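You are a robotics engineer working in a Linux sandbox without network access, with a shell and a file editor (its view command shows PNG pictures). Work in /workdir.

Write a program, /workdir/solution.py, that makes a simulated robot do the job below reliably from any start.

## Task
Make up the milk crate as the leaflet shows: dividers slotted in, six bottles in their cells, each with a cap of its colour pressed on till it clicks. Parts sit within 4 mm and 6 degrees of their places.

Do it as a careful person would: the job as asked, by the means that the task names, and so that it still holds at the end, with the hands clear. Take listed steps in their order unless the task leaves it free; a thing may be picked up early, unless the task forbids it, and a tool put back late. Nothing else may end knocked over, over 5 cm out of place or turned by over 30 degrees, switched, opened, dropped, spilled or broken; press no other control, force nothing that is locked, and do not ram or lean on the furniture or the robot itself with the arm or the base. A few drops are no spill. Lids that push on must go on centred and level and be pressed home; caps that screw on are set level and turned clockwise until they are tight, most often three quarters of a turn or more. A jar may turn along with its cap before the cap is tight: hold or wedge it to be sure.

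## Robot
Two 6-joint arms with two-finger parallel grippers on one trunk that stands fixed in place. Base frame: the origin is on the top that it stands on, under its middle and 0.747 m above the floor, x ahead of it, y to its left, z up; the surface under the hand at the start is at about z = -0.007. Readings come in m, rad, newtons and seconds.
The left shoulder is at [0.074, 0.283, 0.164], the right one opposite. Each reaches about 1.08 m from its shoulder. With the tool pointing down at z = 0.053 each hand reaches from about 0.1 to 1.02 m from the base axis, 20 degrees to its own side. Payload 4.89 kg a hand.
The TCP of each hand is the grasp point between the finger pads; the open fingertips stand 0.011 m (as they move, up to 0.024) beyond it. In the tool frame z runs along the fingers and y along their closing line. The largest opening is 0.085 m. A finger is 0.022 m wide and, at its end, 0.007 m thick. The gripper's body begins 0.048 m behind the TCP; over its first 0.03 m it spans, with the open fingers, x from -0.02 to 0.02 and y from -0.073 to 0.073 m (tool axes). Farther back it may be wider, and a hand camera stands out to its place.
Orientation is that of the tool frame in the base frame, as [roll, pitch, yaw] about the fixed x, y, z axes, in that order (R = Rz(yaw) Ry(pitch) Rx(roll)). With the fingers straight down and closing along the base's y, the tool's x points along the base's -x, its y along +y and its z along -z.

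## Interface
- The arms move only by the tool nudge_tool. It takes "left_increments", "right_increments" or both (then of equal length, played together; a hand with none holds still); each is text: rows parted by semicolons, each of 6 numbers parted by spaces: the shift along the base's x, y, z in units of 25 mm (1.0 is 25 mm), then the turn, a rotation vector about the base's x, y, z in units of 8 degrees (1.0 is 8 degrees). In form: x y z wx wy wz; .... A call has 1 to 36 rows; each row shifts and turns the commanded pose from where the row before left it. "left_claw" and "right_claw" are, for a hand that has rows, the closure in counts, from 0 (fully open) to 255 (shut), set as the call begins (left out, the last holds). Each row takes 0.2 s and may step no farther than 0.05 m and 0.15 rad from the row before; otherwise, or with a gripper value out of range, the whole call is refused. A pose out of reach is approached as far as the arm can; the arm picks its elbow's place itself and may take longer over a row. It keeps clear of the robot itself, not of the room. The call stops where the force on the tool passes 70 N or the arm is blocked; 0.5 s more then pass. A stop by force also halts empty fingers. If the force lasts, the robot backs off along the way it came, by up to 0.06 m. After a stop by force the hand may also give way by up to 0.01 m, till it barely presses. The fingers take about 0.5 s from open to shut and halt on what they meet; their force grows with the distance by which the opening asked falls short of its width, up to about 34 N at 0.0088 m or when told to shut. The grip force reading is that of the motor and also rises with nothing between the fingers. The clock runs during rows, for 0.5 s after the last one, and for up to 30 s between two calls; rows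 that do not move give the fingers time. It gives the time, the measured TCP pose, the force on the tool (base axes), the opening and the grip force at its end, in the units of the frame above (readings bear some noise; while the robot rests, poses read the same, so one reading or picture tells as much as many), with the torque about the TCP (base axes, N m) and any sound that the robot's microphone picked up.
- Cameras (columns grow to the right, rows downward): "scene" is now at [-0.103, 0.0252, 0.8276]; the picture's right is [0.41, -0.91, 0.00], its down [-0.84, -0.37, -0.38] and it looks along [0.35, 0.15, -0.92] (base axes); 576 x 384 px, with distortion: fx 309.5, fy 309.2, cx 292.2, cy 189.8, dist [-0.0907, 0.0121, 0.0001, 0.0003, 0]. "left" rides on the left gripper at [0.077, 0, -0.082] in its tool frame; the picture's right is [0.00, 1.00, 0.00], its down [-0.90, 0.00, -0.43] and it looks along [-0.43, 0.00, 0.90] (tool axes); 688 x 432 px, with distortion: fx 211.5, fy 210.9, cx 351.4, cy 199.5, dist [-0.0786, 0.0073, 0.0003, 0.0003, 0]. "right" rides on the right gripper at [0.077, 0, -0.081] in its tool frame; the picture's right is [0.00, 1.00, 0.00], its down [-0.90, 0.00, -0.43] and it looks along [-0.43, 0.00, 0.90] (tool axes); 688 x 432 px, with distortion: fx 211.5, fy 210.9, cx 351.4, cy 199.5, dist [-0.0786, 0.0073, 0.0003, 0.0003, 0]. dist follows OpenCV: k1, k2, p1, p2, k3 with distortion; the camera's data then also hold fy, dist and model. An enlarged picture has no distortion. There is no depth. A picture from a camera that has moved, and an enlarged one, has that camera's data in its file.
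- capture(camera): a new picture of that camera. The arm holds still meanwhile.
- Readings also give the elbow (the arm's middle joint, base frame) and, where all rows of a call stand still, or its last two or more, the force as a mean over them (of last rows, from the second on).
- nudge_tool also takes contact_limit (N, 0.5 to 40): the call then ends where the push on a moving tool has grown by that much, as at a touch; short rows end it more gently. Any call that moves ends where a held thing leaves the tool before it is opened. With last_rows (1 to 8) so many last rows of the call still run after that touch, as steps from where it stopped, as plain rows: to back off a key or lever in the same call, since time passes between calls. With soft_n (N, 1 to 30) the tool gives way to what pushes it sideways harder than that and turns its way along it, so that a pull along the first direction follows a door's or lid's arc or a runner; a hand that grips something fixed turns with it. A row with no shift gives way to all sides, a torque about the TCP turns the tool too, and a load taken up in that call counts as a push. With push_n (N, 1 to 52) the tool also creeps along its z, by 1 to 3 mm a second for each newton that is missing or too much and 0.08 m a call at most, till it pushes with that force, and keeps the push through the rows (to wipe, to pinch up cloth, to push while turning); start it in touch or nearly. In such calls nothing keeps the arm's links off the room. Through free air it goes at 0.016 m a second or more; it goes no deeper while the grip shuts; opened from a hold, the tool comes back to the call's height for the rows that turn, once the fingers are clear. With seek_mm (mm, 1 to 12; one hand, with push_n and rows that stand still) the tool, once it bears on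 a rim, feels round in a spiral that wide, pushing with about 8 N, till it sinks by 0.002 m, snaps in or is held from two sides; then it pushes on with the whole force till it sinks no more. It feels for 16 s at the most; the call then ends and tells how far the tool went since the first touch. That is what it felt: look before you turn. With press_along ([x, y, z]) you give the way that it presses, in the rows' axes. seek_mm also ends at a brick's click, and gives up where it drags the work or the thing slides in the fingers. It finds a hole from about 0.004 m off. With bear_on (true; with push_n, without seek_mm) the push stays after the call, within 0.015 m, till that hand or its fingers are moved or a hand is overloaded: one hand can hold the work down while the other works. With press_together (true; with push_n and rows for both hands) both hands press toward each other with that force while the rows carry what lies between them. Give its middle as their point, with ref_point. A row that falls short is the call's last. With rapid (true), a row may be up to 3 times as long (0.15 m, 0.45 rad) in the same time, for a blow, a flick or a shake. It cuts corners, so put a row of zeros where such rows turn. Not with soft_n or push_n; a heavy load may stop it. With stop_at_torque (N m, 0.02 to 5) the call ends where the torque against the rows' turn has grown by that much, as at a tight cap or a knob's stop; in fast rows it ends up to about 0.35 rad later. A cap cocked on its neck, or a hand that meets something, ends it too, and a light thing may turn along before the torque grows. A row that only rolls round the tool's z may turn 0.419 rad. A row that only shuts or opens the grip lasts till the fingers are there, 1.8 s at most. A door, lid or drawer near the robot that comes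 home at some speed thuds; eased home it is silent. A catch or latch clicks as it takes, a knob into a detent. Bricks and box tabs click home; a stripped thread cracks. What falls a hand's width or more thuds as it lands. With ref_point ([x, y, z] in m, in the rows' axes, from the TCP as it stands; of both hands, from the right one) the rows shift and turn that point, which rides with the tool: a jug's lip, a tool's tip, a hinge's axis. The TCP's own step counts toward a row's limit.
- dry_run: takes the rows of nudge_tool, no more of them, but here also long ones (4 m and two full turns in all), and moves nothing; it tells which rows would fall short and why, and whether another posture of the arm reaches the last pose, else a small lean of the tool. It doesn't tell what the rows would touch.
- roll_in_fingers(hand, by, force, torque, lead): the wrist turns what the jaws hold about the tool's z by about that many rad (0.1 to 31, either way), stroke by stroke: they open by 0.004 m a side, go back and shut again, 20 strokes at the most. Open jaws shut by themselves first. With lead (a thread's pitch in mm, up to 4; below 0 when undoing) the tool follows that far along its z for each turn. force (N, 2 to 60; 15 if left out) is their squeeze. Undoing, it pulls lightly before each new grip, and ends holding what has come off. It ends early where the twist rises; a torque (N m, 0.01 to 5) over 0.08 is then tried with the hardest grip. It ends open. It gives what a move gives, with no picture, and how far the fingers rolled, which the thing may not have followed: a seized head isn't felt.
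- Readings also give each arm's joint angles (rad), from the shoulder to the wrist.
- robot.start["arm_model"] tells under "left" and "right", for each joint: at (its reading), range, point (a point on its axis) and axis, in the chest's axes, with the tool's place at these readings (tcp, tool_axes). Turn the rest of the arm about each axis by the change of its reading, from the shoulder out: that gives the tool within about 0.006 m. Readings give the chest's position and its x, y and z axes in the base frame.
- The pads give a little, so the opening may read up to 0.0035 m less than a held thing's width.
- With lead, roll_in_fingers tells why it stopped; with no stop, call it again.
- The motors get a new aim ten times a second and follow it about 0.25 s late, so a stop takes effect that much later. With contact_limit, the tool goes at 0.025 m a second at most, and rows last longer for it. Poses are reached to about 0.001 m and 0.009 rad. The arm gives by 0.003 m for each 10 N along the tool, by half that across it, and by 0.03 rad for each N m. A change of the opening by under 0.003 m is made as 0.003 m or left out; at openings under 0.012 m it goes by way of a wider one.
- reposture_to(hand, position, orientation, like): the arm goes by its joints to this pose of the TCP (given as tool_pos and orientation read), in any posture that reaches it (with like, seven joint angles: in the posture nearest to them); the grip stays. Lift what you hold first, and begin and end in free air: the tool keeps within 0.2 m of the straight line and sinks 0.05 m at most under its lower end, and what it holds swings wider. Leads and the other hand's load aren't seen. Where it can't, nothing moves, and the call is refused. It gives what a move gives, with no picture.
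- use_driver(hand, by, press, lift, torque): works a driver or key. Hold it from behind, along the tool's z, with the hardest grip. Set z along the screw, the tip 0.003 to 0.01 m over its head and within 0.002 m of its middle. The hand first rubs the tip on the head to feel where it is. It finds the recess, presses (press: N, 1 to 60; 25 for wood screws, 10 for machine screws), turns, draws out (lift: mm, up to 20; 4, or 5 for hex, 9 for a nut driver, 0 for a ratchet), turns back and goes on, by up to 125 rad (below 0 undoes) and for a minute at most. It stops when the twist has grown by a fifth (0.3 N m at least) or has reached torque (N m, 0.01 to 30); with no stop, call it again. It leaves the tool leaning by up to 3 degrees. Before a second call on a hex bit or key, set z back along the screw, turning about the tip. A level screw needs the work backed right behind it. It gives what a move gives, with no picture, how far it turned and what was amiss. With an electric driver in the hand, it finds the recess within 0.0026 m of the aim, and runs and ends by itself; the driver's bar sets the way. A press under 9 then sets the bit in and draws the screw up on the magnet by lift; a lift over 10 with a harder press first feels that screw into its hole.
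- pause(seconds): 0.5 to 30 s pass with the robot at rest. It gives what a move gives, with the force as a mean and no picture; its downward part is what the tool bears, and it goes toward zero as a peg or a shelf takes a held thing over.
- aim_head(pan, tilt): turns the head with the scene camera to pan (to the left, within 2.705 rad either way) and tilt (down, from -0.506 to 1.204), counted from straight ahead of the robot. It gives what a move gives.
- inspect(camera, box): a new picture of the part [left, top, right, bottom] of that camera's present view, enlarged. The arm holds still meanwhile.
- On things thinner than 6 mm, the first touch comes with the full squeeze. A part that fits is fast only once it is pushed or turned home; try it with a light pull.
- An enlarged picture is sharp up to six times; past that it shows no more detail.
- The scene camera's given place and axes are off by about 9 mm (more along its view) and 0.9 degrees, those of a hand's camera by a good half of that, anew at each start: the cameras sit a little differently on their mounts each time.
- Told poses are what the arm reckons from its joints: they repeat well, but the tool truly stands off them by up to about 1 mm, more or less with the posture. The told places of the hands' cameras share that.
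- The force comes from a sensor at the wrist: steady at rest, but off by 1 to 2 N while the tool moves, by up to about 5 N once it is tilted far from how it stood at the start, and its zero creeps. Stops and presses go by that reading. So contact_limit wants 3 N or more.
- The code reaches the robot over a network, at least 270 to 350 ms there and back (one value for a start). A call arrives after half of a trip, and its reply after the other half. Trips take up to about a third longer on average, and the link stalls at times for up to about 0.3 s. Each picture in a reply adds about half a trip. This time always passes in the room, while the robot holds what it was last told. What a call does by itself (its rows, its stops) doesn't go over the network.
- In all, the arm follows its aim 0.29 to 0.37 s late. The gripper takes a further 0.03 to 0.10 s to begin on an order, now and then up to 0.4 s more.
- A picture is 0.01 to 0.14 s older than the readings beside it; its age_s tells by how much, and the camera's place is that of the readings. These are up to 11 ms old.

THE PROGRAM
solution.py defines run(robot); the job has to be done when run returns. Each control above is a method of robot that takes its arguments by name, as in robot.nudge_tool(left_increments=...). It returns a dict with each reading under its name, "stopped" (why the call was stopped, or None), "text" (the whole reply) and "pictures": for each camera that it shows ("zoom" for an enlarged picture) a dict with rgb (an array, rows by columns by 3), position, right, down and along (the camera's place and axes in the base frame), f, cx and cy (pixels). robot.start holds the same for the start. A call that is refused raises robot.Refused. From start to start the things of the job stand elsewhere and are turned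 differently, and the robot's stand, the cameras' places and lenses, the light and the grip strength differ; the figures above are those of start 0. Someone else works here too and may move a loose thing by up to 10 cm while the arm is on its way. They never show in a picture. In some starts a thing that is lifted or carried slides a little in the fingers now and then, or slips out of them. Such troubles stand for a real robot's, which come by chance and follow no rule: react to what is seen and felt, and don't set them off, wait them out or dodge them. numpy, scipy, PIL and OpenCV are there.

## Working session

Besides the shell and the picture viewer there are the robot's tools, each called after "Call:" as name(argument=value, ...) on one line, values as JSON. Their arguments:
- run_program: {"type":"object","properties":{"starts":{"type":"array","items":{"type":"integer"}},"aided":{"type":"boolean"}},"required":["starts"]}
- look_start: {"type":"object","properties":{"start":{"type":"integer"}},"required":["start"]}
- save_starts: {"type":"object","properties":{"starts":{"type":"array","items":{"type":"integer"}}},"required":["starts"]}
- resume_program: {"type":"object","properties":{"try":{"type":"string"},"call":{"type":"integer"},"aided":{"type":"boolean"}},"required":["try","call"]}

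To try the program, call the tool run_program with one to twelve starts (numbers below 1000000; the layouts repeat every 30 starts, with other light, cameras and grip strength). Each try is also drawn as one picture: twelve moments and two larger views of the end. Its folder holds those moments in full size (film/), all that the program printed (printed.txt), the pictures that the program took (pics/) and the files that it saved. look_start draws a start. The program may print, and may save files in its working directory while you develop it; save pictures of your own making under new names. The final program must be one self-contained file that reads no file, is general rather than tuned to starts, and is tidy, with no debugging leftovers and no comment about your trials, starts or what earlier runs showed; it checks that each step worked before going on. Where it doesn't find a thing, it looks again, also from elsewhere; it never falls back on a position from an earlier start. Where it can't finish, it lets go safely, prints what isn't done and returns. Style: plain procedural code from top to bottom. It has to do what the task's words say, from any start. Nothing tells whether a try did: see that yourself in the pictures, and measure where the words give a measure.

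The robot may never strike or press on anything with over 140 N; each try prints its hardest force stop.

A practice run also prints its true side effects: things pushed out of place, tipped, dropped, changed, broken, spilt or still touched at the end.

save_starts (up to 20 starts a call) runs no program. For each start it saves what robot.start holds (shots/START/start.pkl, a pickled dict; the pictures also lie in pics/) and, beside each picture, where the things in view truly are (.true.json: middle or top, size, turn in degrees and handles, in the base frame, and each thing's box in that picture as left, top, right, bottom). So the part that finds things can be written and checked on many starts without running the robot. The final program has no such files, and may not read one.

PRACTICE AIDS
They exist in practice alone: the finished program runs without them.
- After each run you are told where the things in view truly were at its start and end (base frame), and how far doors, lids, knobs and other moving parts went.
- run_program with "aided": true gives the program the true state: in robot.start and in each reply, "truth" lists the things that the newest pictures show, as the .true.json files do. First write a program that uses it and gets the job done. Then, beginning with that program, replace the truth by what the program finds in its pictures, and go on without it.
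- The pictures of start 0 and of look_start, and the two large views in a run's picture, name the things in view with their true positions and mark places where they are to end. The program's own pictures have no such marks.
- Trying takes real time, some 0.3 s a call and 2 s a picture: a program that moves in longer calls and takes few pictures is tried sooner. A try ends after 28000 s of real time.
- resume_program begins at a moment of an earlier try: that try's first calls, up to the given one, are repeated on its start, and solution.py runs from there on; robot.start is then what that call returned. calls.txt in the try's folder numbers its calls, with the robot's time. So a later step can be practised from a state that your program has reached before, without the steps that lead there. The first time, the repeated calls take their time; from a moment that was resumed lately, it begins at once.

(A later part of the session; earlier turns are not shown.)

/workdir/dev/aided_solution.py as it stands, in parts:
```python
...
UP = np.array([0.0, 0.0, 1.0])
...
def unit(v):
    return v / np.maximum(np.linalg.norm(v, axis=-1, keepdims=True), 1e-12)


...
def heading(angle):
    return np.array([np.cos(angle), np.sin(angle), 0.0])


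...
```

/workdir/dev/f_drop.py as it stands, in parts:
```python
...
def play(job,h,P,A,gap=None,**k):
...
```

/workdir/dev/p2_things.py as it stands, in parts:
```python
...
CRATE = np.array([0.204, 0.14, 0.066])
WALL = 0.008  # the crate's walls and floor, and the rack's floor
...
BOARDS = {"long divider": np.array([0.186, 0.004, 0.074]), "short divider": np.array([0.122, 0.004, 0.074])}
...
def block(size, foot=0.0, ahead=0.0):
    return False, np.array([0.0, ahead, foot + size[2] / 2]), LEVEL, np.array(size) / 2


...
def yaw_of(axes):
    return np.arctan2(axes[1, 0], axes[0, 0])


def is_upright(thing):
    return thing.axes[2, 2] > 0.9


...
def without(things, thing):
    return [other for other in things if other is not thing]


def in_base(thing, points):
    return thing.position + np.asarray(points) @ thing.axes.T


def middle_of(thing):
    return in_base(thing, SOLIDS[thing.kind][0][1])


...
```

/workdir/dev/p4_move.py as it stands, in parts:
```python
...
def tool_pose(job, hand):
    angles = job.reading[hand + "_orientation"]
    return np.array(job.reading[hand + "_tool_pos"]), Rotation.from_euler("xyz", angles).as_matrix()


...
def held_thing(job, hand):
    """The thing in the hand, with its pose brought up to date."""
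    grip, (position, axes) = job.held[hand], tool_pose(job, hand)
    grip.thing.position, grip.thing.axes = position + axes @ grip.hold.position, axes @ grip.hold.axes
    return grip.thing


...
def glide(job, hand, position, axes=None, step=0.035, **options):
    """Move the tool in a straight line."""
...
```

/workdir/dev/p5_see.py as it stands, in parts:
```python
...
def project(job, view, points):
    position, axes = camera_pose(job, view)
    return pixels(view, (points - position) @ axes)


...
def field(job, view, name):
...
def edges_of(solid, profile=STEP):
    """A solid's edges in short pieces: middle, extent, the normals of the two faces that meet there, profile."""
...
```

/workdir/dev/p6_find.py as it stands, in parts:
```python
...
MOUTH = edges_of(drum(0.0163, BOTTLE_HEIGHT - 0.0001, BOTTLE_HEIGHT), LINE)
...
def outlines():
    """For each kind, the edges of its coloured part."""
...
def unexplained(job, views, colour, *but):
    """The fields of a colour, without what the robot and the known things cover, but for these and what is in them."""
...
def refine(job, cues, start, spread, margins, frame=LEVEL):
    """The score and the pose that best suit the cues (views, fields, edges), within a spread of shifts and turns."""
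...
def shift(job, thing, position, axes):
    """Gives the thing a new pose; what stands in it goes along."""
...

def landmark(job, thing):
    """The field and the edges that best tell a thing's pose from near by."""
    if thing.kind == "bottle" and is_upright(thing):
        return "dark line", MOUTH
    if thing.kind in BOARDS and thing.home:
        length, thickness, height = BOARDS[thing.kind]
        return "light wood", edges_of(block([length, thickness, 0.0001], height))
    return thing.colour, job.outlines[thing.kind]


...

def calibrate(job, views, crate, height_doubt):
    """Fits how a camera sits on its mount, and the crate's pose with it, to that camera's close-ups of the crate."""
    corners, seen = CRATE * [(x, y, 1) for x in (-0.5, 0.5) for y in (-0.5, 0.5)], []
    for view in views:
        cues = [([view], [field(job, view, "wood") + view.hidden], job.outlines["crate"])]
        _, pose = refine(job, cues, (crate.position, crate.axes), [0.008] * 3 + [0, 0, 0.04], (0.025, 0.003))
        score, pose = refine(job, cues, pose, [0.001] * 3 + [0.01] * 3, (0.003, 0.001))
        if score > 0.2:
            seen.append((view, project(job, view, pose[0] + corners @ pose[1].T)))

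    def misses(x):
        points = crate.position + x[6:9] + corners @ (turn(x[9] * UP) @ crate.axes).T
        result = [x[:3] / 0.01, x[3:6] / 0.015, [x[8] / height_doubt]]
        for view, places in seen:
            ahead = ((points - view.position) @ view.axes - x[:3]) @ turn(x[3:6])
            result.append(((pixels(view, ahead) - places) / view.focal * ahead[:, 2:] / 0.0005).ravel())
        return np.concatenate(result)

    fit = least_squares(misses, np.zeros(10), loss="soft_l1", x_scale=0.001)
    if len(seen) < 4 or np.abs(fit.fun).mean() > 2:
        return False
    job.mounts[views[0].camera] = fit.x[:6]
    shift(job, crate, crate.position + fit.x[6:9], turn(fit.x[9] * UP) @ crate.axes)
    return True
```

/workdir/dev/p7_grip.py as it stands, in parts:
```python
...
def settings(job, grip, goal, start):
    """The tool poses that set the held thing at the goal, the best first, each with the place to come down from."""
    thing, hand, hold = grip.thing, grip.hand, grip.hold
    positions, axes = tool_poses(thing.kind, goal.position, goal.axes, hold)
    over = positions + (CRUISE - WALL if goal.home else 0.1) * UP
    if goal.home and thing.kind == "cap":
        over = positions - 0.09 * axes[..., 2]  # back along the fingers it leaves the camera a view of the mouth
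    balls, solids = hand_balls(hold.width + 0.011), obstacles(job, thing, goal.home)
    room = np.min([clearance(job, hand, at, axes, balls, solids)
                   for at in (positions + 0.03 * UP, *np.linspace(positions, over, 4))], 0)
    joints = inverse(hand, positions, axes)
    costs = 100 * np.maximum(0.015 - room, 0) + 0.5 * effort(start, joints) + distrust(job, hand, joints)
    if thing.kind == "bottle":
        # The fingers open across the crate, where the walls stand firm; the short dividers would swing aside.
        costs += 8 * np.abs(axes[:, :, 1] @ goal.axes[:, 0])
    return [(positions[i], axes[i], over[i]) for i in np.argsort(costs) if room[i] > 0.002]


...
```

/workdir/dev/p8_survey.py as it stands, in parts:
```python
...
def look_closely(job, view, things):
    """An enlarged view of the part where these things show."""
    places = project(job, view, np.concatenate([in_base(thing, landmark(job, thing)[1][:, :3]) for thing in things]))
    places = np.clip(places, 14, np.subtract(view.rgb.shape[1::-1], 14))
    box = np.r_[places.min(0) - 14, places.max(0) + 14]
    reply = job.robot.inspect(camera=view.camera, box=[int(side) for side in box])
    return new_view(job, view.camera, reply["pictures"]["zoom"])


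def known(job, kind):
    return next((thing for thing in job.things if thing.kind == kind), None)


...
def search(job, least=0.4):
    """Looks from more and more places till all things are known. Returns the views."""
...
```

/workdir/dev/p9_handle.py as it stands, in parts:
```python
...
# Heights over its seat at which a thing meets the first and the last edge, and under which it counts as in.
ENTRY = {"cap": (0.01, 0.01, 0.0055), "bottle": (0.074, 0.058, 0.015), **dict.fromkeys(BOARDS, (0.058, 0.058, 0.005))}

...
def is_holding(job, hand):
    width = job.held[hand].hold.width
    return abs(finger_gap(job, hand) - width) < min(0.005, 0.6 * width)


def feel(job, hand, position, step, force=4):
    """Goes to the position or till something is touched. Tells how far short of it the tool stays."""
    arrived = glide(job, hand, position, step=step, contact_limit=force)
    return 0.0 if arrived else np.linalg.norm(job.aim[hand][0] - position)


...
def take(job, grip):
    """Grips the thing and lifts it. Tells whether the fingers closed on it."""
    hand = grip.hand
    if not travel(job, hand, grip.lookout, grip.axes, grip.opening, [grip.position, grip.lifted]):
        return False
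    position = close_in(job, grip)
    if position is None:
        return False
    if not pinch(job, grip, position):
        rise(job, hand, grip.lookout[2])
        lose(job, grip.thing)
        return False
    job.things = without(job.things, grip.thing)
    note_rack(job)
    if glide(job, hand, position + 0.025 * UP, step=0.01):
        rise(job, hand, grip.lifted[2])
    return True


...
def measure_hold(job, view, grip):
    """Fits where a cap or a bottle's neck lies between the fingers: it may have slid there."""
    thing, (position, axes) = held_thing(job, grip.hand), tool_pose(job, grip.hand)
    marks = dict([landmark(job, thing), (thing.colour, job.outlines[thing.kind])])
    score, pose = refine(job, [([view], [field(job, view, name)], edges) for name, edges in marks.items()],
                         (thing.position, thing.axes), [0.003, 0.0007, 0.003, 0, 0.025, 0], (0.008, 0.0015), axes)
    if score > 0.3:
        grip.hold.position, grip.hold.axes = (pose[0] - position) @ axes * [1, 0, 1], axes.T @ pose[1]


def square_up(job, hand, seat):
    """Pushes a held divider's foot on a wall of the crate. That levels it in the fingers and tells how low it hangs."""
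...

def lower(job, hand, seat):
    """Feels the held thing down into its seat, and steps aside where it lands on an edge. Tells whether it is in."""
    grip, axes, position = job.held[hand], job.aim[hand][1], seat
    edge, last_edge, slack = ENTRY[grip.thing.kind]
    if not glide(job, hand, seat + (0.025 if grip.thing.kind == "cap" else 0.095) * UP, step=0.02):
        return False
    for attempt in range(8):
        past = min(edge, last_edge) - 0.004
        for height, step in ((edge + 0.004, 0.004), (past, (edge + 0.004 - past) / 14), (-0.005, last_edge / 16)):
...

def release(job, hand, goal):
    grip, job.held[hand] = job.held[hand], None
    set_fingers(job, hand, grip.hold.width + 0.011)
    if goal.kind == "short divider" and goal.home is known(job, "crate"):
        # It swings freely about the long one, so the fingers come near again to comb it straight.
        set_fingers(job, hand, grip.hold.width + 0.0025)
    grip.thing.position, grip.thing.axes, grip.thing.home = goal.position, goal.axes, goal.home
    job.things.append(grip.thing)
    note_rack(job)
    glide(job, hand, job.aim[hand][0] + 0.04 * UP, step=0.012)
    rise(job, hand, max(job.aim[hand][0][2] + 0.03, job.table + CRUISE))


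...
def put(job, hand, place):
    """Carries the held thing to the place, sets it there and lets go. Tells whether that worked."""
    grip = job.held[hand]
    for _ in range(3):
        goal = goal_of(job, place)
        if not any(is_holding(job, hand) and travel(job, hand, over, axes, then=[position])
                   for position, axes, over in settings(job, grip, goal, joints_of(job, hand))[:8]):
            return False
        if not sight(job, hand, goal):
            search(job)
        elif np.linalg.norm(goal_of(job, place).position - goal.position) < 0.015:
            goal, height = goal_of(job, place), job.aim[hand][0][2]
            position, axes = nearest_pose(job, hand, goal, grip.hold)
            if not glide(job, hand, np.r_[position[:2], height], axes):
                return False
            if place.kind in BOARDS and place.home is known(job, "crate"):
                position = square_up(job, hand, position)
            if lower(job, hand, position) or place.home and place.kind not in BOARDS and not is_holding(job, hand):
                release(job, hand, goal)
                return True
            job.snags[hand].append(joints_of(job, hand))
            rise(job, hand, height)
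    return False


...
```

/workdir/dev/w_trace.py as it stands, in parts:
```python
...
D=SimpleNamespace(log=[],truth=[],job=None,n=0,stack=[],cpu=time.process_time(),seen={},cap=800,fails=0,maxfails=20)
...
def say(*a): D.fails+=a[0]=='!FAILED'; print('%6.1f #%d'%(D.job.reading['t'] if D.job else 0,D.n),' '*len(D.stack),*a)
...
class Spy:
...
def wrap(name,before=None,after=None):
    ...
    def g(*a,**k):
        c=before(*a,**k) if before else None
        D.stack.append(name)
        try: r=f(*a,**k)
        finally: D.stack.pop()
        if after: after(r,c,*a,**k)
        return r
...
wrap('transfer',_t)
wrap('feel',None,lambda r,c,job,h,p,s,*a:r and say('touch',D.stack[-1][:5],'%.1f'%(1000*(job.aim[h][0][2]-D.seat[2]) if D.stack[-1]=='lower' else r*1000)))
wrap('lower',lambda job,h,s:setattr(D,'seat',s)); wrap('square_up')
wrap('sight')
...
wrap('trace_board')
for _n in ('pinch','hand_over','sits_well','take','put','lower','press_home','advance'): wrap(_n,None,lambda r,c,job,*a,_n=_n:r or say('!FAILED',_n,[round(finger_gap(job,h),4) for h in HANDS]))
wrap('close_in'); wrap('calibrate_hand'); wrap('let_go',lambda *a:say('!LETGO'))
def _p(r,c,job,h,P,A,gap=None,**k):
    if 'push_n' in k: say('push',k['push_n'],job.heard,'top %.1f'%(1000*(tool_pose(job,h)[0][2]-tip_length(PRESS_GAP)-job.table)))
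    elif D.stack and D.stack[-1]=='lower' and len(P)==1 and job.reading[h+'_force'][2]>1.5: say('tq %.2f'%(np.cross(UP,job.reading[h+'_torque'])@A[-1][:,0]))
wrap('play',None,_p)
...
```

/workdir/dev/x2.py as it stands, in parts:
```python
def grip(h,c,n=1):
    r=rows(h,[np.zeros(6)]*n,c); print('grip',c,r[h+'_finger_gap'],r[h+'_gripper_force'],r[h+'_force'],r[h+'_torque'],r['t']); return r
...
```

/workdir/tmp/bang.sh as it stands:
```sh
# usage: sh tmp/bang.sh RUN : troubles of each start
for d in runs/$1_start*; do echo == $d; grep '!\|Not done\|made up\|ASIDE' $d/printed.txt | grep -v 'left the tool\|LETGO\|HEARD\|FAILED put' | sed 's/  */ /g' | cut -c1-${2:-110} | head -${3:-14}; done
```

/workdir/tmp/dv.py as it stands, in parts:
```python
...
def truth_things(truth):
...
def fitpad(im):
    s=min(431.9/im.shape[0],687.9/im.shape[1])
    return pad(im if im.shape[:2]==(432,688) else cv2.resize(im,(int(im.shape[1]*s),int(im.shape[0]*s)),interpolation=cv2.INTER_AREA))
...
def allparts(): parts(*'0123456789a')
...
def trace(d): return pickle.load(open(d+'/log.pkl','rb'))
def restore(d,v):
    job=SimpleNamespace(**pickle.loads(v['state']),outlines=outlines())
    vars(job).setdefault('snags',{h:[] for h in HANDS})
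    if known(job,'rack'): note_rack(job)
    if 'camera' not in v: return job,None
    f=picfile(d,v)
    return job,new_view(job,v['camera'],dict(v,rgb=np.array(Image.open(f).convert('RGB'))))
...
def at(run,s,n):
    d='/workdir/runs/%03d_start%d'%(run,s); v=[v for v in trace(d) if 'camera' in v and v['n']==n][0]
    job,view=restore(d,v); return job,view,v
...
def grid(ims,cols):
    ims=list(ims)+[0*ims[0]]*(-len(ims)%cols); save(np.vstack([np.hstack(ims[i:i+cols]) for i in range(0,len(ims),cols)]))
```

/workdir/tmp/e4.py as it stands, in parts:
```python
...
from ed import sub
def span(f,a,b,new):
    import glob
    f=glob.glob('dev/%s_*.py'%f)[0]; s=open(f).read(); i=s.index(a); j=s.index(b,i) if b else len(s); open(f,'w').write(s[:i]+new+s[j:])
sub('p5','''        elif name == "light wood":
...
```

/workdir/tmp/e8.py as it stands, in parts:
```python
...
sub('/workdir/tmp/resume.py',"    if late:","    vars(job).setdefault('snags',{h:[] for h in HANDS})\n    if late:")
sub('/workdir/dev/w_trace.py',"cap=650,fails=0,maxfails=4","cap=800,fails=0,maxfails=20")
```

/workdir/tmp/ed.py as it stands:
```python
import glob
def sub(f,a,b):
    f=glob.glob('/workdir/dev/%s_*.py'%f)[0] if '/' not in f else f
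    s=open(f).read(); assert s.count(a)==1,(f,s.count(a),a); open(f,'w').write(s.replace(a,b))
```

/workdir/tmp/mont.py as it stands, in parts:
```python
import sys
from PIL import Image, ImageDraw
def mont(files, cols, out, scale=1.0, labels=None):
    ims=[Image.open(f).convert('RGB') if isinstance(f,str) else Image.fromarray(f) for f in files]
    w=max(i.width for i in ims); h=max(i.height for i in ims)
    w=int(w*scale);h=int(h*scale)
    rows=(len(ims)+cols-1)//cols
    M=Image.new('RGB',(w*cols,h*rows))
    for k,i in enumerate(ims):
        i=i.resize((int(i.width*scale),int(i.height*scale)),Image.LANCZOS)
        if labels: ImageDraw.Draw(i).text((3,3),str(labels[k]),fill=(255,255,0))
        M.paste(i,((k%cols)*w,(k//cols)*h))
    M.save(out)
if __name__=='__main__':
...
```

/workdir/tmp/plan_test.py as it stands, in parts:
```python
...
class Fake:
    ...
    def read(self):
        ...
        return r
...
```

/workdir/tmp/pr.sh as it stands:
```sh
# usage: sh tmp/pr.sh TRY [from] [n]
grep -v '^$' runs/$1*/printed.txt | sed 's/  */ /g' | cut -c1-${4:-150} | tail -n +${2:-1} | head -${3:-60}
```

```bash
cd /workdir; sh tmp/bang.sh 036 120 14; ls runs/036_start211
```

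```text
== runs/036_start212
 70.2 #34 !SEARCH ['bottle']
 506.1 #264 !measure close_in red bottle 0.20 by 0.0 err 0.2 -0.6 -1.5
 506.1 #264 !SEARCH ['bottle']
 521.9 #275 !FAILED take [0.0851, 0.0583]
 528.4 #277 !measure close_in red bottle 0.17 by 0.0 err -0.6 -0.8 -1.2
 528.4 #277 !SEARCH ['bottle']
 544.9 #288 !FAILED take [0.0851, 0.0583]
 564.8 #292 !FAILED take [0.0583, 0.0583]
 576.5 #295 !FAILED take [0.0583, 0.0583]
 586.8 #300 !FAILED take [0.0583, 0.0583]
 654.2 #332 !FAILED lower [0.0583, 0.0348]
The crate is made up.
== runs/036_start213
 643.2 #341 !FAILED pinch [0.0667, 0.006]
 645.0 #342 !SEARCH ['cap']
 672.1 #356 !FAILED take [0.0851, 0.0851]
The crate is made up.
== runs/036_start214
 480.4 #244 --- red bottle left cost 0.0 [-0.059 0.274 0.024] -> [ 0.34 0.36 -0.004] ASIDE cpu 58
 538.0 #267 !MOVED red cap [ 0.094 -0.061 0.003] [ 0.107 -0.066 0.003] err 12.8 -5.5 0.9
 756.7 #378 !FAILED pinch [0.066, 0.0472]
 758.5 #379 !SEARCH ['cap']
 789.9 #395 !FAILED take [0.0848, 0.0852]
The crate is made up.
== runs/036_start215
 329.9 #170 !SEARCH ['bottle']
The crate is made up.
== runs/036_start217
 186.8 #91 !SEARCH []
 225.3 #115 !BOARD True 5 [ 0.419 -0.283 0.038] 1 err 1.0 -1.5 -0.2 yaw -0.5
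 253.1 #126 !SEARCH []
 301.3 #153 !BOARD True 6 [ 0.42 -0.284 0.038] 0 err -0.3 -1.6 0.0 yaw -0.5
 337.8 #165 !BOARD True 5 [ 0.375 -0.281 0.038] 2 err 1.0 -1.0 0.1 yaw 0.3
 430.6 #204 !BOARD True 6 [ 0.42 -0.283 0.038] 0 err 0.0 -0.2 0.0 yaw -0.5
 553.0 #262 !SEARCH ['bottle']
The crate is made up.
== runs/036_start218
The crate is made up.
== runs/036_start219
The crate is made up.
== runs/036_start220
 157.5 #78 !FAILED lower [0.0852, 0.0039]
 206.9 #104 !FAILED lower [0.0852, 0.0039]
 794.9 #426 !measure close_in blue cap 0.26 by 0.0 err 0.9 -1.2 -1.9
 794.9 #426 !SEARCH ['cap']
 821.2 #440 !FAILED take [0.0849, 0.0852]
The crate is made up.
== runs/036_start222
 217.2 #104 !FAILED lower [0.0853, 0.004]
 416.6 #206 !SEARCH ['bottle']
 573.4 #289 --- blue bottle left cost 2.0 [0.139 0.171 0.021] -> [ 0.5 0.22 -0.007] ASIDE cpu 57
The crate is made up.
== runs/036_start223
 783.3 #415 !REACH
The crate is made up.
== runs/036_start237
 740.4 #387 !FAILED pinch [0.0664, 0.0157]
 742.2 #388 !SEARCH ['cap']
 756.0 #396 !FAILED take [0.0851, 0.0157]
The crate is made up.ls: cannot access 'runs/036_start211': No such file or directory
```

```bash
cd /workdir
ls runs/036_start220; sh tmp/pr.sh 036_start220 1 400 | sed -n '7,45p'; sh tmp/pr.sh 036_start222 1 400 | grep -B9 -A5 'FAILED lower'
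```

```text
calls.txt
film
film.png
log.pkl
pics
printed.txt
solution.py
 97.5 #54 survey done, table 0.0009 cpu 39
 97.5 #54 --- long divider right cost 0.0 [ 0.45 -0.185 0.009] -> [0. 0. 0.008] cpu 39
 114.8 #56 measure close_in rack 0.26 by 2.0 ?
 117.0 #58 measure close_in rack 0.30 by 0.5 ?
 130.1 #66 measure sight crate 0.62 by 1.0 err 0.9 -0.1 -1.9 yaw -0.5
 139.6 #70 touch squar 11.8
 148.8 #74 touch lower 56.8
 157.5 #78 touch lower 35.3
 157.5 #78 !FAILED lower [0.0852, 0.0039]
 160.5 #82 measure sight crate 0.60 by 3.3 err 1.4 0.1 -1.9 yaw -0.5
 167.3 #85 touch squar 12.5
 181.2 #91 touch lower 46.8
 187.3 #94 touch lower 45.5
 188.4 #95 tq 0.24
 193.0 #97 touch lower 45.6
 194.2 #98 tq 0.09
 199.0 #100 touch lower 44.8
 200.1 #101 tq 0.11
 206.9 #104 touch lower 31.9
 206.9 #104 !FAILED lower [0.0852, 0.0039]
 210.0 #108 measure sight crate 0.59 by 0.7 err 0.8 0.4 -1.9 yaw -0.4
 220.3 #112 touch squar 8.5
 228.8 #116 touch lower 58.1
 229.9 #117 tq -0.27
 239.4 #120 touch lower 0.0
 244.2 #125 measure sits_well crate 0.77 by 1.2 err 1.0 0.3 -1.9 yaw -0.4
 244.2 #125 measure sits_well long divider 0.49 by 0.2 err 1.0 0.5 -1.9 yaw -0.7
 244.2 #125 --- short divider right cost 0.0 [ 0.403 -0.183 0.009] -> [0.032 0. 0.008] cpu 41
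 247.8 #127 measure close_in rack 0.26 by 1.0 ?
 250.1 #129 measure close_in rack 0.33 by 0.9 ?
 263.5 #137 measure sight crate 0.71 by 0.4 err 0.1 1.0 -1.9 yaw -0.5
 273.0 #141 touch squar 12.3
 286.8 #146 touch lower -0.1
 293.1 #152 measure sits_well crate 0.89 by 0.1 err -0.0 1.1 -1.9 yaw -0.5
 293.1 #152 measure sits_well short divider 0.73 by 0.4 err -0.1 0.6 -1.9 yaw -0.3
 293.1 #152 --- short divider right cost 0.0 [ 0.358 -0.179 0.009] -> [-0.032 0. 0.008] cpu 42
 296.5 #154 measure close_in rack 0.32 by 0.4 ?
 298.8 #156 measure close_in rack 0.41 by 0.4 ?
 311.8 #164 measure sight crate 0.75 by 0.4 err -0.0 0.7 -1.9 yaw -0.5
 169.5 #78 touch lower -0.3
 174.3 #83 measure sits_well crate 0.74 by 0.9 err 0.3 0.1 -1.4 yaw 0.5
 174.3 #83 measure sits_well long divider 0.37 by 0.5 err 1.3 -0.4 -1.4 yaw 0.5
 174.3 #83 --- short divider right cost 0.0 [ 0.433 -0.299 0.001] -> [0.032 0. 0.008] cpu 42
 178.3 #85 measure close_in rack 0.30 by 0.6 ?
 180.6 #87 measure close_in rack 0.33 by 0.4 ?
 195.1 #95 measure sight crate 0.73 by 0.5 err -0.5 0.3 -1.4 yaw 0.6
 205.1 #99 touch squar 11.8
 217.2 #104 touch lower 35.6
 217.2 #104 !FAILED lower [0.0853, 0.004]
 224.9 #108 measure sight crate 0.58 by 0.2 err 0.4 -0.5 -1.4 yaw 0.6
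 232.2 #111 touch squar 4.6
 235.2 #112 touch squar 9.6
 249.4 #117 touch lower 0.0
 256.1 #123 measure sits_well crate 0.71 by 1.6 err -0.1 0.2 -1.4 yaw 0.2
```

```bash
cd /workdir && sh tmp/pr.sh 036_start212 1 400 | awk '$1>495 && $1<690' | grep -v 'stock\|SEARCH'; for s in 215 217 222; do sh tmp/pr.sh 036_start$s 1 400 90| grep -B6 LETGO | grep 'STOP\|HEARD'; done
```

```text
 495.7 #261 measure sits_well crate 0.55 by 0.9 err 0.6 -0.3 -1.3 yaw -0.2
 495.7 #261 measure sits_well green bottle 0.53 by 0.3 err -0.1 -0.3 -1.3
 495.7 #261 --- red bottle right cost 1.2 [-0.088 -0.047 -0.009] -> [ 0.064 -0.032 0.008] cpu 49
 506.1 #264 !measure close_in red bottle 0.20 by 0.0 err 0.2 -0.6 -1.5
 521.9 #275 !FAILED take [0.0851, 0.0583]
 521.9 #275 --- red bottle right cost 1.2 [-0.087 -0.047 -0.009] -> [ 0.064 -0.032 0.008] cpu 51
 528.4 #277 !measure close_in red bottle 0.17 by 0.0 err -0.6 -0.8 -1.2
 544.9 #288 !FAILED take [0.0851, 0.0583]
 544.9 #288 --- red bottle left cost 2.4 [-0.088 -0.046 -0.009] -> [ 0.064 -0.032 0.008] cpu 54
 564.8 #292 measure close_in red bottle 0.34 by 13.4 err -1.9 -13.0 -0.3
 564.8 #292 !FAILED take [0.0583, 0.0583]
 564.8 #292 --- red bottle left cost 2.4 [-0.076 -0.041 -0.009] -> [ 0.064 -0.032 0.008] cpu 55
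 576.5 #295 measure close_in red bottle 0.36 by 11.2 err -6.2 0.5 2.6
 576.5 #295 !FAILED take [0.0583, 0.0583]
 576.5 #295 --- red bottle left cost 3.6 [-0.087 -0.04 -0.009] -> [ 0.064 -0.032 0.008] cpu 55
 583.1 #297 measure close_in red bottle 0.34 by 8.5 err -0.0 -1.1 -2.2
 585.0 #299 measure close_in red bottle 0.25 by 13.5 err 7.9 3.5 7.8
 586.8 #300 !FAILED take [0.0583, 0.0583]
 586.8 #300 --- red bottle right cost 2.4 [-0.084 -0.035 -0.009] -> [ 0.064 -0.032 0.008] cpu 59
 603.9 #303 measure close_in red bottle 0.39 by 5.3 err -6.4 1.7 2.7
 605.7 #305 measure close_in red bottle 0.25 by 1.2 err -5.4 1.7 2.1
 621.9 #313 hold bottle 0.61 by [ 9. 0. -0.9] 1.7 err -0.0 -0.3 -1.0 tilt 1
 621.9 #313 measure sight crate 0.25 by 10.7 err 8.6 -0.4 -7.4 yaw -0.2
 629.7 #317 touch lower 74.4
 633.1 #319 touch lower 74.4
 636.3 #321 touch lower 74.7
 639.5 #323 touch lower 74.6
 642.9 #325 touch lower 74.6
 646.1 #327 touch lower 74.3
 649.4 #329 touch lower 74.5
 652.6 #331 touch lower 74.3
 654.2 #332 !FAILED lower [0.0583, 0.0348]
 664.0 #336 hold bottle 0.81 by [-1. 0. -0.8] -0.7 err 0.1 -0.3 -2.1 tilt 1
 664.0 #336 measure sight crate 0.26 by 6.0 err -5.1 0.8 2.1 yaw -0.0
 671.9 #340 touch lower 74.4
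 675.1 #342 touch lower 74.5
 678.3 #344 touch lower 74.7
 681.5 #346 touch lower 74.6
 684.7 #348 touch lower 74.4
 687.9 #350 touch lower 74.9
 324.7 #168 !STOP stopped in row 3 (right hand): the held thing left the tool; the command
 182.0 #89 !STOP stopped in row 4 (right hand): the held thing left the tool; the commande
 248.4 #124 !STOP stopped in row 4 (right hand): the held thing left the tool; the command
 548.0 #260 !STOP stopped in row 3 (right hand): the held thing left the tool; the command
 412.1 #204 !STOP stopped in row 4 (right hand): the held thing left the tool; the command
```

```bash
cd /workdir && cat > tmp/b6.py <<'EOF'
import sys; sys.path.insert(0,'tmp')
import dv; dv.allparts(); from dv import *
ims=[]
for a in sys.argv[2:]:
    s,n=map(int,a.split(':')); job,view,v=at(int(sys.argv[1]),s,n)
    ims.append(cv2.putText(cv2.resize(fitpad(view.rgb),None,fx=.75,fy=.75,interpolation=cv2.INTER_AREA),a,(5,20),0,.7,(255,255,0),2))
grid(ims,3)
EOF
python tmp/b6.py 36 220:66 220:82 220:108 222:95 222:108 212:264 212:292 212:313 212:336
```

```text
(no output)
```

View /workdir/tmp/m1.png

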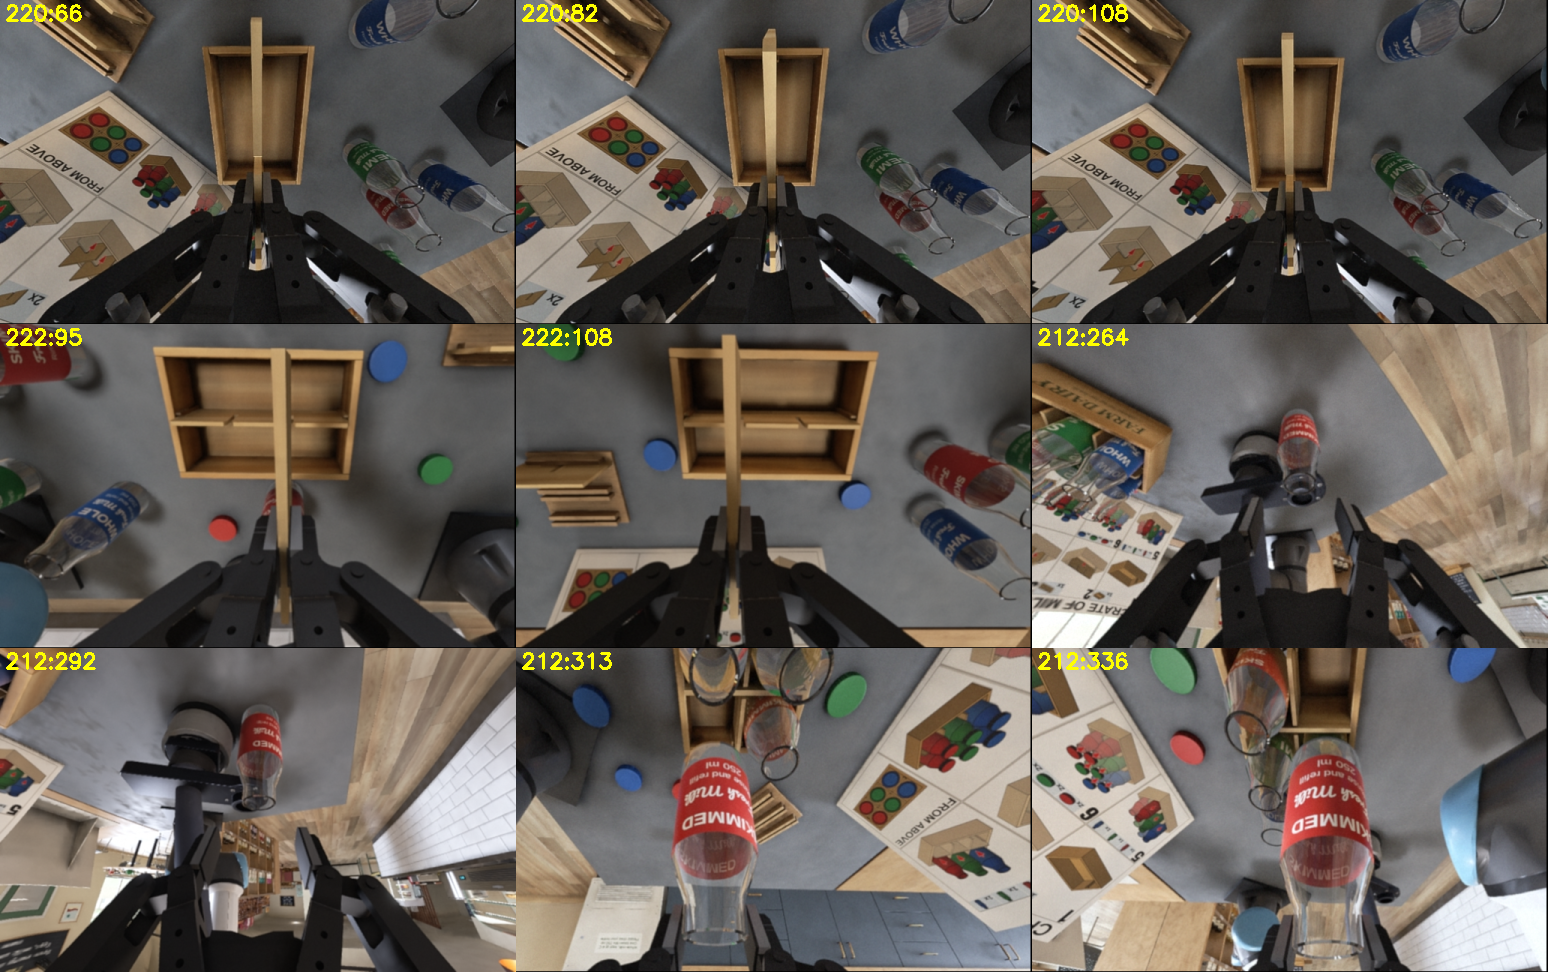

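```bash
cd /workdir && cat > tmp/b7.py <<'EOF'
import glob,re,sys
from collections import Counter
tot=Counter()
for f in sorted(sum([glob.glob('runs/%s*/printed.txt'%r) for r in sys.argv[2:]],[])):
    for blk in open(f).read().split('--- ')[1:]:
        kind=' '.join(blk.split()[:2])
        if sys.argv[1] not in kind or 'ASIDE' in blk: continue
        T=re.findall(r'touch lower (\S+)|tq (\S+)',blk); T=[a or '('+b+')' for a,b in T]
        if T: tot[kind]+=1
        if len(T)>1: print(f[5:17],kind,blk.split()[2],' '.join(T)[:130])
print(tot)
EOF
python tmp/b7.py divider 027 028 029 03; python tmp/b7.py bottle 028 03; python tmp/b7.py cap 028 03
```

```text
027_start180 long divider right 57.3 (0.14) 0.1
027_start181 long divider right 57.3 (0.25) -0.1
027_start185 long divider right 57.4 (0.32) -0.0
027_start190 long divider right 56.3 (0.23) 0.5
027_start192 long divider right 57.4 (0.25) -0.2
028_start182 long divider right 57.4 (0.17) -0.4
028_start191 long divider right 57.4 (0.20) 0.0
030_start182 long divider right 57.5 (0.22) -0.2
030_start188 long divider right 57.2 (0.07) -0.2
030_start188 short divider right 57.8 (-0.13) 57.9 (-0.10) 57.7 (-0.04) 57.6 (-0.07) 57.8 (-0.13) 11.4 11.6 11.2
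030_start194 long divider right 57.2 (0.23) -0.1
035_start203 long divider right 57.0 (0.39) -0.1
035_start205 long divider right 58.4 (-0.20) 57.5 (-0.21) -0.1
035_start207 short divider right 57.6 (-0.06) -0.1
035_start209 long divider right 57.4 (0.16) -0.1
035_start210 long divider right 57.1 (0.20) -0.2
036_start212 long divider right 57.0 (0.20) -0.3
036_start213 long divider right 56.5 (0.23) 56.3 (0.29) 57.9 (-0.27) -0.3
036_start215 long divider right 57.5 (0.24) -0.1
036_start220 long divider right 56.8 35.3 46.8 45.5 (0.24) 45.6 (0.09) 44.8 (0.11) 31.9 58.1 (-0.27) 0.0
036_start222 long divider right 56.9 (0.21) -0.3
036_start222 short divider right 35.6 0.0
Counter({'short divider': 77, 'long divider': 48})
035_start204 red bottle left 52.2 52.3 54.7 -0.5
035_start206 green bottle left 69.3 69.5 1.2
036_start212 red bottle right 74.4 74.4 74.7 74.6 74.6 74.3 74.5 74.3 74.4 74.5 74.7 74.6 74.4 74.9 1.3
Counter({'green bottle': 44, 'blue bottle': 44, 'red bottle': 44})
Counter({'blue cap': 43, 'green cap': 42, 'red cap': 40})
```

```bash
cd /workdir && cat > tmp/b8.py <<'EOF'
import sys,re; sys.path.insert(0,'tmp')
import dv; dv.allparts(); from dv import *
R={'long divider':[],'short divider':[]}
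for d in sorted(glob.glob('runs/02[789]*')+glob.glob('runs/03[056]*')):
    seen=set(); txt=open(d+'/printed.txt').read()
    for v in trace(d):
        if v['stack']==['transfer']: first=True
        if 'camera' in v and v['stack'][-1:]==['sight'] and first:
            first=False
            job=SimpleNamespace(**pickle.loads(v['state'])); h=v['camera']; g=job.held[h]
            if g.thing.kind not in BOARDS or g.thing.home is None: continue
            t=held_thing(job,h); A=tool_pose(job,h)[1]; T=truth_things(v['truth'])
            o=min([o for o in T if o.kind==t.kind],key=lambda o:np.linalg.norm(o.centre-middle_of(t)),default=None)
            m=re.search(r'#%d +measure sight crate \S+ by \S+ err (\S+) (\S+) (\S+)(.|\n)*?touch lower (\S+)'%(v['n']+1),txt)
            if o is None or not m: continue
            R[t.kind].append([*((o.centre-middle_of(t))@A*1000),*map(float,m.group(1,2,3)),float(m.group(5))>30])
for k,r in R.items():
    r=np.array(r); r=r[np.abs(r[:,0])<20]; print(k,len(r)); 
    for b in (0,1): print(b,(r[:,6]==b).sum(),np.median(r[r[:,6]==b],0).round(2),r[r[:,6]==b].std(0).round(2), np.sort((r[:,0]+r[:,3])[r[:,6]==b]).round(1) if k[0]=='l' else '')
EOF
python tmp/b8.py
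```

```text
long divider 28
0 18 [-0.16 -0.07  0.98  0.5   0.3  -0.9   0.  ] [0.67 0.26 1.   0.63 0.67 0.45 0.  ] [-0.7 -0.7 -0.2 -0.1  0.   0.1  0.2  0.2  0.2  0.2  0.3  0.4  0.5  0.5  0.6  0.7  1.1  1.7]
1 10 [ 0.41 -0.44  1.48  0.9   0.35 -1.45  1.  ] [0.38 0.45 0.8  0.35 0.45 0.5  0.  ] [0.6 0.8 0.9 0.9 1.  1.1 1.4 1.5 1.7 2.3]
short divider 46
0 43 [-0.21 -0.12  1.16  0.3   0.2  -1.    0.  ] [0.67 0.32 2.28 0.77 0.53 0.52 0.  ] 
1 3 [-5.09 -0.07 26.1  -0.1   0.3  -1.4   1.  ] [ 4.32  0.32 12.9   0.22  0.29  0.4   0.  ] 
```

```bash
cd /workdir
cat > tmp/e9.py <<'EOF'
import sys; sys.path.insert(0,'/workdir/tmp')
from ed import *
def span(f,a,b,new):
    f=glob.glob('/workdir/dev/%s_*.py'%f)[0]; s=open(f).read(); i=s.index(a); j=s.index(b,i); open(f,'w').write(s[:i]+new+s[j:])
span('p9','def lower(','def release(','''def slot_in(job, hand, seat):
    """Feels the held divider into its seat, and steps along where an end lands on the rim. Tells whether it is in."""
    hold, axes, rim = job.held[hand].hold, job.aim[hand][1], CRATE[2] - WALL
    if not glide(job, hand, seat + 0.09 * UP, step=0.02):
        return False
    free, edge = job.reading, rim
    feel(job, hand, seat + (rim + 0.004) * UP, 0.004)
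    for _ in range(8):
        stopped = feel(job, hand, seat + (edge - 0.004) * UP, 0.0006)
        height = job.aim[hand][0][2] - seat[2]
        if stopped:
            glide(job, hand, job.aim[hand][0] - 0.0012 * UP)
        # The torque about its middle tells which end bears, even under a push too light to stop the arm.
        force, torque = (np.subtract(job.reading[hand + key], free[hand + key]) for key in ("_force", "_torque"))
        bearing = np.cross(UP, torque) @ axes[:, 0] - force[2] * hold.position[0]
        if not stopped and abs(bearing) < 0.08:
            return feel(job, hand, seat - 0.005 * UP, 0.0036) < 0.01 and is_holding(job, hand)
        above, step = seat + (height + 0.003) * UP, np.array([0.0016 * np.sign(bearing), 0.0, 0.0])
        seat, hold.position, edge = seat - axes @ step, hold.position + step, min(height, rim)
        if edge < rim - 0.0025:  # it has swung in the fingers, and has to be levelled again
            break
        play(job, hand, [above, above, above - axes @ step], [axes] * 3)
    return False


def lower(job, hand, seat):
    """Feels the held bottle or cap into its seat, stepping aside where it meets an edge. Tells whether it is in."""
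    kind, axes, position = job.held[hand].thing.kind, job.aim[hand][1], seat
    edge, last_edge, slack = ENTRY[kind]
    if not glide(job, hand, seat + (edge + 0.018) * UP, step=0.02):
        return False
    for attempt in range(8):
        past = min(edge, last_edge) - 0.004
        for height, step in ((edge + 0.004, 0.004), (past, (edge + 0.004 - past) / 14), (-0.005, last_edge / 16)):
            if job.aim[hand][0][2] > seat[2] + height and feel(job, hand, position + height * UP, step):
                break
        edge = job.aim[hand][0][2] - seat[2]
        if edge < slack or not is_holding(job, hand):
            return is_holding(job, hand)
        if edge < last_edge - 0.018:
            break
        position = seat + (0.002 + 0.0003 * attempt) * heading(yaw_of(axes) + attempt * 0.8 * np.pi)
        above = job.aim[hand][0] + 0.003 * UP
        play(job, hand, [above, above, np.r_[position[:2], above[2]]], [axes] * 3)
    return False


''')
sub('p9',''', **dict.fromkeys(BOARDS, (0.058, 0.058, 0.005))}''','}')
sub('p9','''            if place.kind in BOARDS and place.home is known(job, "crate"):
                position = square_up(job, hand, position)
            if lower(job, hand, position) or place.home and place.kind not in BOARDS and not is_holding(job, hand):
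''','''            if place.kind not in BOARDS:
                is_in = lower(job, hand, position) or place.home and not is_holding(job, hand)
            elif place.home is known(job, "crate"):
                is_in = slot_in(job, hand, square_up(job, hand, position))
            else:
                is_in = slot_in(job, hand, position)
            if is_in:
''')
sub('p9','''    grip = job.held[hand]
    for _ in range(3):''','''    grip = job.held[hand]
    for _ in range(6 if place.kind in BOARDS else 3):''')
sub('p7','''    if goal.home and thing.kind == "cap":
        over = positions - 0.09 * axes[..., 2]  # back along the fingers it leaves the camera a view of the mouth
''','''    if goal.home and thing.kind == "cap":
        over = positions - 0.09 * axes[..., 2]  # back along the fingers it leaves the camera a view of the mouth
    elif goal.home and axes[0, 2, 0] < 0:
        over -= axes[..., 2] * [0.14, 0.14, 0.0]  # a camera that looks outward has to stand back to see the crate
''')
span('p6','def landmark(','def calibrate(','''def landmarks(job, thing):
    """The edges that best tell a thing's pose from near by, for each field that they show in."""
    if thing.kind == "bottle" and is_upright(thing):
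        # In the crate the label is hidden.
        return {"dark line": MOUTH} if thing.home else {"dark line": MOUTH, thing.colour: job.outlines["bottle"]}
    if thing.kind in BOARDS and thing.home:
        length, thickness, height = BOARDS[thing.kind]
        return {"light wood": edges_of(block([length, thickness, 0.0001], height))}
    return {thing.colour: job.outlines[thing.kind]}


def measure(job, views, thing):
    """Fits the pose of a thing that is seen from near by. Tells whether it is where it was taken to be."""
    cues = [(views, unexplained(job, views, name, thing) if name == "wood" else [field(job, v, name) for v in views],
             edges) for name, edges in landmarks(job, thing).items()]
    if thing.kind in BOARDS:
        freedom = [0, 0.004, 0, 0, 0, 0.1], (0.006, 0.002), thing.axes
    else:
        is_round = thing.colour != "wood" and is_upright(thing)
        freedom = [0.004, 0.004, 0, 0, 0, 0 if is_round else 0.04], (0.012, 0.002)
    score, pose = refine(job, cues, (thing.position, thing.axes), *freedom)
    found = score > {"rack": 0.12, "crate": 0.15}.get(thing.kind, 0.22) * np.sqrt(len(cues))
    if found:
        shift(job, thing, *pose)
    return found


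''')
sub('p8','''    places = project(job, view, np.concatenate([in_base(thing, landmark(job, thing)[1][:, :3]) for thing in things]))
    places = np.clip(places, 14, np.subtract(view.rgb.shape[1::-1], 14))
''','''    points = [in_base(thing, edges[:, :3]) for thing in things for edges in landmarks(job, thing).values()]
    places = np.clip(project(job, view, np.concatenate(points)), 14, np.subtract(view.rgb.shape[1::-1], 14))
''')
sub('p9','''    marks = dict([landmark(job, thing), (thing.colour, job.outlines[thing.kind])])
    score, pose = refine(job, [([view], [field(job, view, name)], edges) for name, edges in marks.items()],
                         (thing.position, thing.axes), [0.003, 0.0007, 0.003, 0, 0.025, 0], (0.008, 0.0015), axes)
''','''    cues = [([view], [field(job, view, name)], edges) for name, edges in landmarks(job, thing).items()]
    score, pose = refine(job, cues, (thing.position, thing.axes), [0.003, 0.0007, 0.003, 0, 0.025, 0],
                         (0.008, 0.0015), axes)
''')
sub('p9','''    job.things = without(job.things, grip.thing)
''','''    job.things, grip.thing.home = without(job.things, grip.thing), None
''')
w='/workdir/dev/w_trace.py'
sub(w,"if D.stack[-1]=='lower' else","if D.stack[-1] in('lower','slot_in') else")
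sub(w,"say('touch',D.stack[-1][:5],","say('touch',D.stack[-1].replace('slot_in','lower')[:5],")
sub(w,"wrap('lower',lambda job,h,s:setattr(D,'seat',s));","wrap('lower',lambda job,h,s:setattr(D,'seat',s)); wrap('slot_in',lambda job,h,s:vars(D).update(seat=s,free=None));")
sub(w,"'put','lower',","'put','lower','slot_in',")
sub(w,"""    elif D.stack and D.stack[-1]=='lower' and len(P)==1 and job.reading[h+'_force'][2]>1.5: say('tq %.2f'%(np.cross(UP,job.reading[h+'_torque'])@A[-1][:,0]))""",
"""    elif 'slot_in' in D.stack and len(P)!=3 or 'slot_in' in D.stack and D.free is None:
        b=np.cross(UP,job.reading[h+'_torque'])@A[-1][:,0]-job.reading[h+'_force'][2]*job.held[h].hold.position[0]
        if D.free is None: D.free=b
        elif job.aim[h][0][2]>D.seat[2]+.03: say('tq %.2f'%(b-D.free))""")
open('/workdir/tmp/ed.py','a').write('''def span(f,a,b,new):
    f=glob.glob('/workdir/dev/%s_*.py'%f)[0]; s=open(f).read(); i=s.index(a); j=s.index(b,i); open(f,'w').write(s[:i]+new+s[j:])
''')
EOF
python tmp/e9.py
cat > tmp/b9.py <<'EOF'
# offline: close_in measures of upright bottles, new (ring+label) against truth
import sys,re; sys.path.insert(0,'tmp')
import dv; dv.allparts(); from dv import *
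R=[]; _r=dv.refine; S=[]
def rf(*a): r=_r(*a); S.append(r[0]); return r
dv.refine=rf
for d in sorted(glob.glob('runs/03[56]*')):
    txt=open(d+'/printed.txt').read()
    for v in trace(d):
        m=re.search(r'#%d +!?measure close_in (\w+) %s (\S+) by \S+ err (\S+) (\S+) (\S+)'%(v['n'],sys.argv[1]),txt)
        if m and 'camera' in v:
            job,view=restore(d,v); p,A=tool_pose(job,v['camera'])
            t=min([t for t in job.things if (t.colour,t.kind)==(m.group(1),sys.argv[1])],key=lambda t:np.linalg.norm((t.position-p-.06*A[:,2])[:2]))
            if not is_upright(t): continue
            ok=dv.measure(job,[view],t); o=min(truth_things(v['truth']),key=lambda o:np.linalg.norm(o.position-t.position))
            e=(t.position-o.position)[:2]; x=unit(A[:2,0])
            R.append([int(d[-3:]),v['n'],float(m.group(2)),S[-1],float(m.group(3)),float(m.group(4)),1000*e@x,1000*e@A[:2,1],A[2,0]])
R=np.array(R); print(len(R),'mean',R.mean(0).round(2),'sd',R.std(0).round(2)); print(R[np.argsort(R[:,3])[:6]].round(2)); print(R[np.argsort(-np.hypot(R[:,6],R[:,7]))[:8]].round(2))
EOF
python tmp/b9.py bottle
```

```text
237 mean [213.59 231.34   0.53   0.71   0.35  -0.35   0.31  -0.33   0.01] sd [ 8.32 63.26  0.14  0.15  1.01  1.04  0.52  0.53  0.14]
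[[220.   249.     0.27   0.37   1.1   -0.1    0.72  -0.62   0.  ]
 [222.   153.     0.31   0.37   0.7   -0.4    0.61  -0.31  -0.  ]
 [222.   155.     0.31   0.38   0.5   -0.6    0.38  -0.57  -0.  ]
 [220.   251.     0.26   0.39   0.5   -0.6    0.03  -0.9    0.  ]
 [212.   277.     0.17   0.39  -0.6   -0.8    1.06   0.62  -0.29]
 [220.   206.     0.34   0.41   1.3   -0.7    1.06  -0.8    0.  ]]
[[213.   147.     0.51   0.58   1.9   -0.9    1.93  -0.86  -0.  ]
 [213.   145.     0.49   0.57   1.8   -0.8    1.75  -0.79  -0.  ]
 [212.   297.     0.34   0.58  -0.    -1.1   -1.8   -0.52   0.78]
 [213.   168.     0.51   0.7    1.3   -1.4    0.97  -1.51   0.  ]
 [237.   158.     0.61   0.71   0.8   -1.4    0.87  -1.46   0.  ]
 [213.   256.     0.55   0.65   1.1   -1.4    1.01  -1.35  -0.  ]
 [204.   295.     0.42   0.71   1.2   -1.3    1.15  -1.21  -0.  ]
 [213.   258.     0.54   0.64   1.4   -1.3    1.19  -1.16   0.  ]]
```

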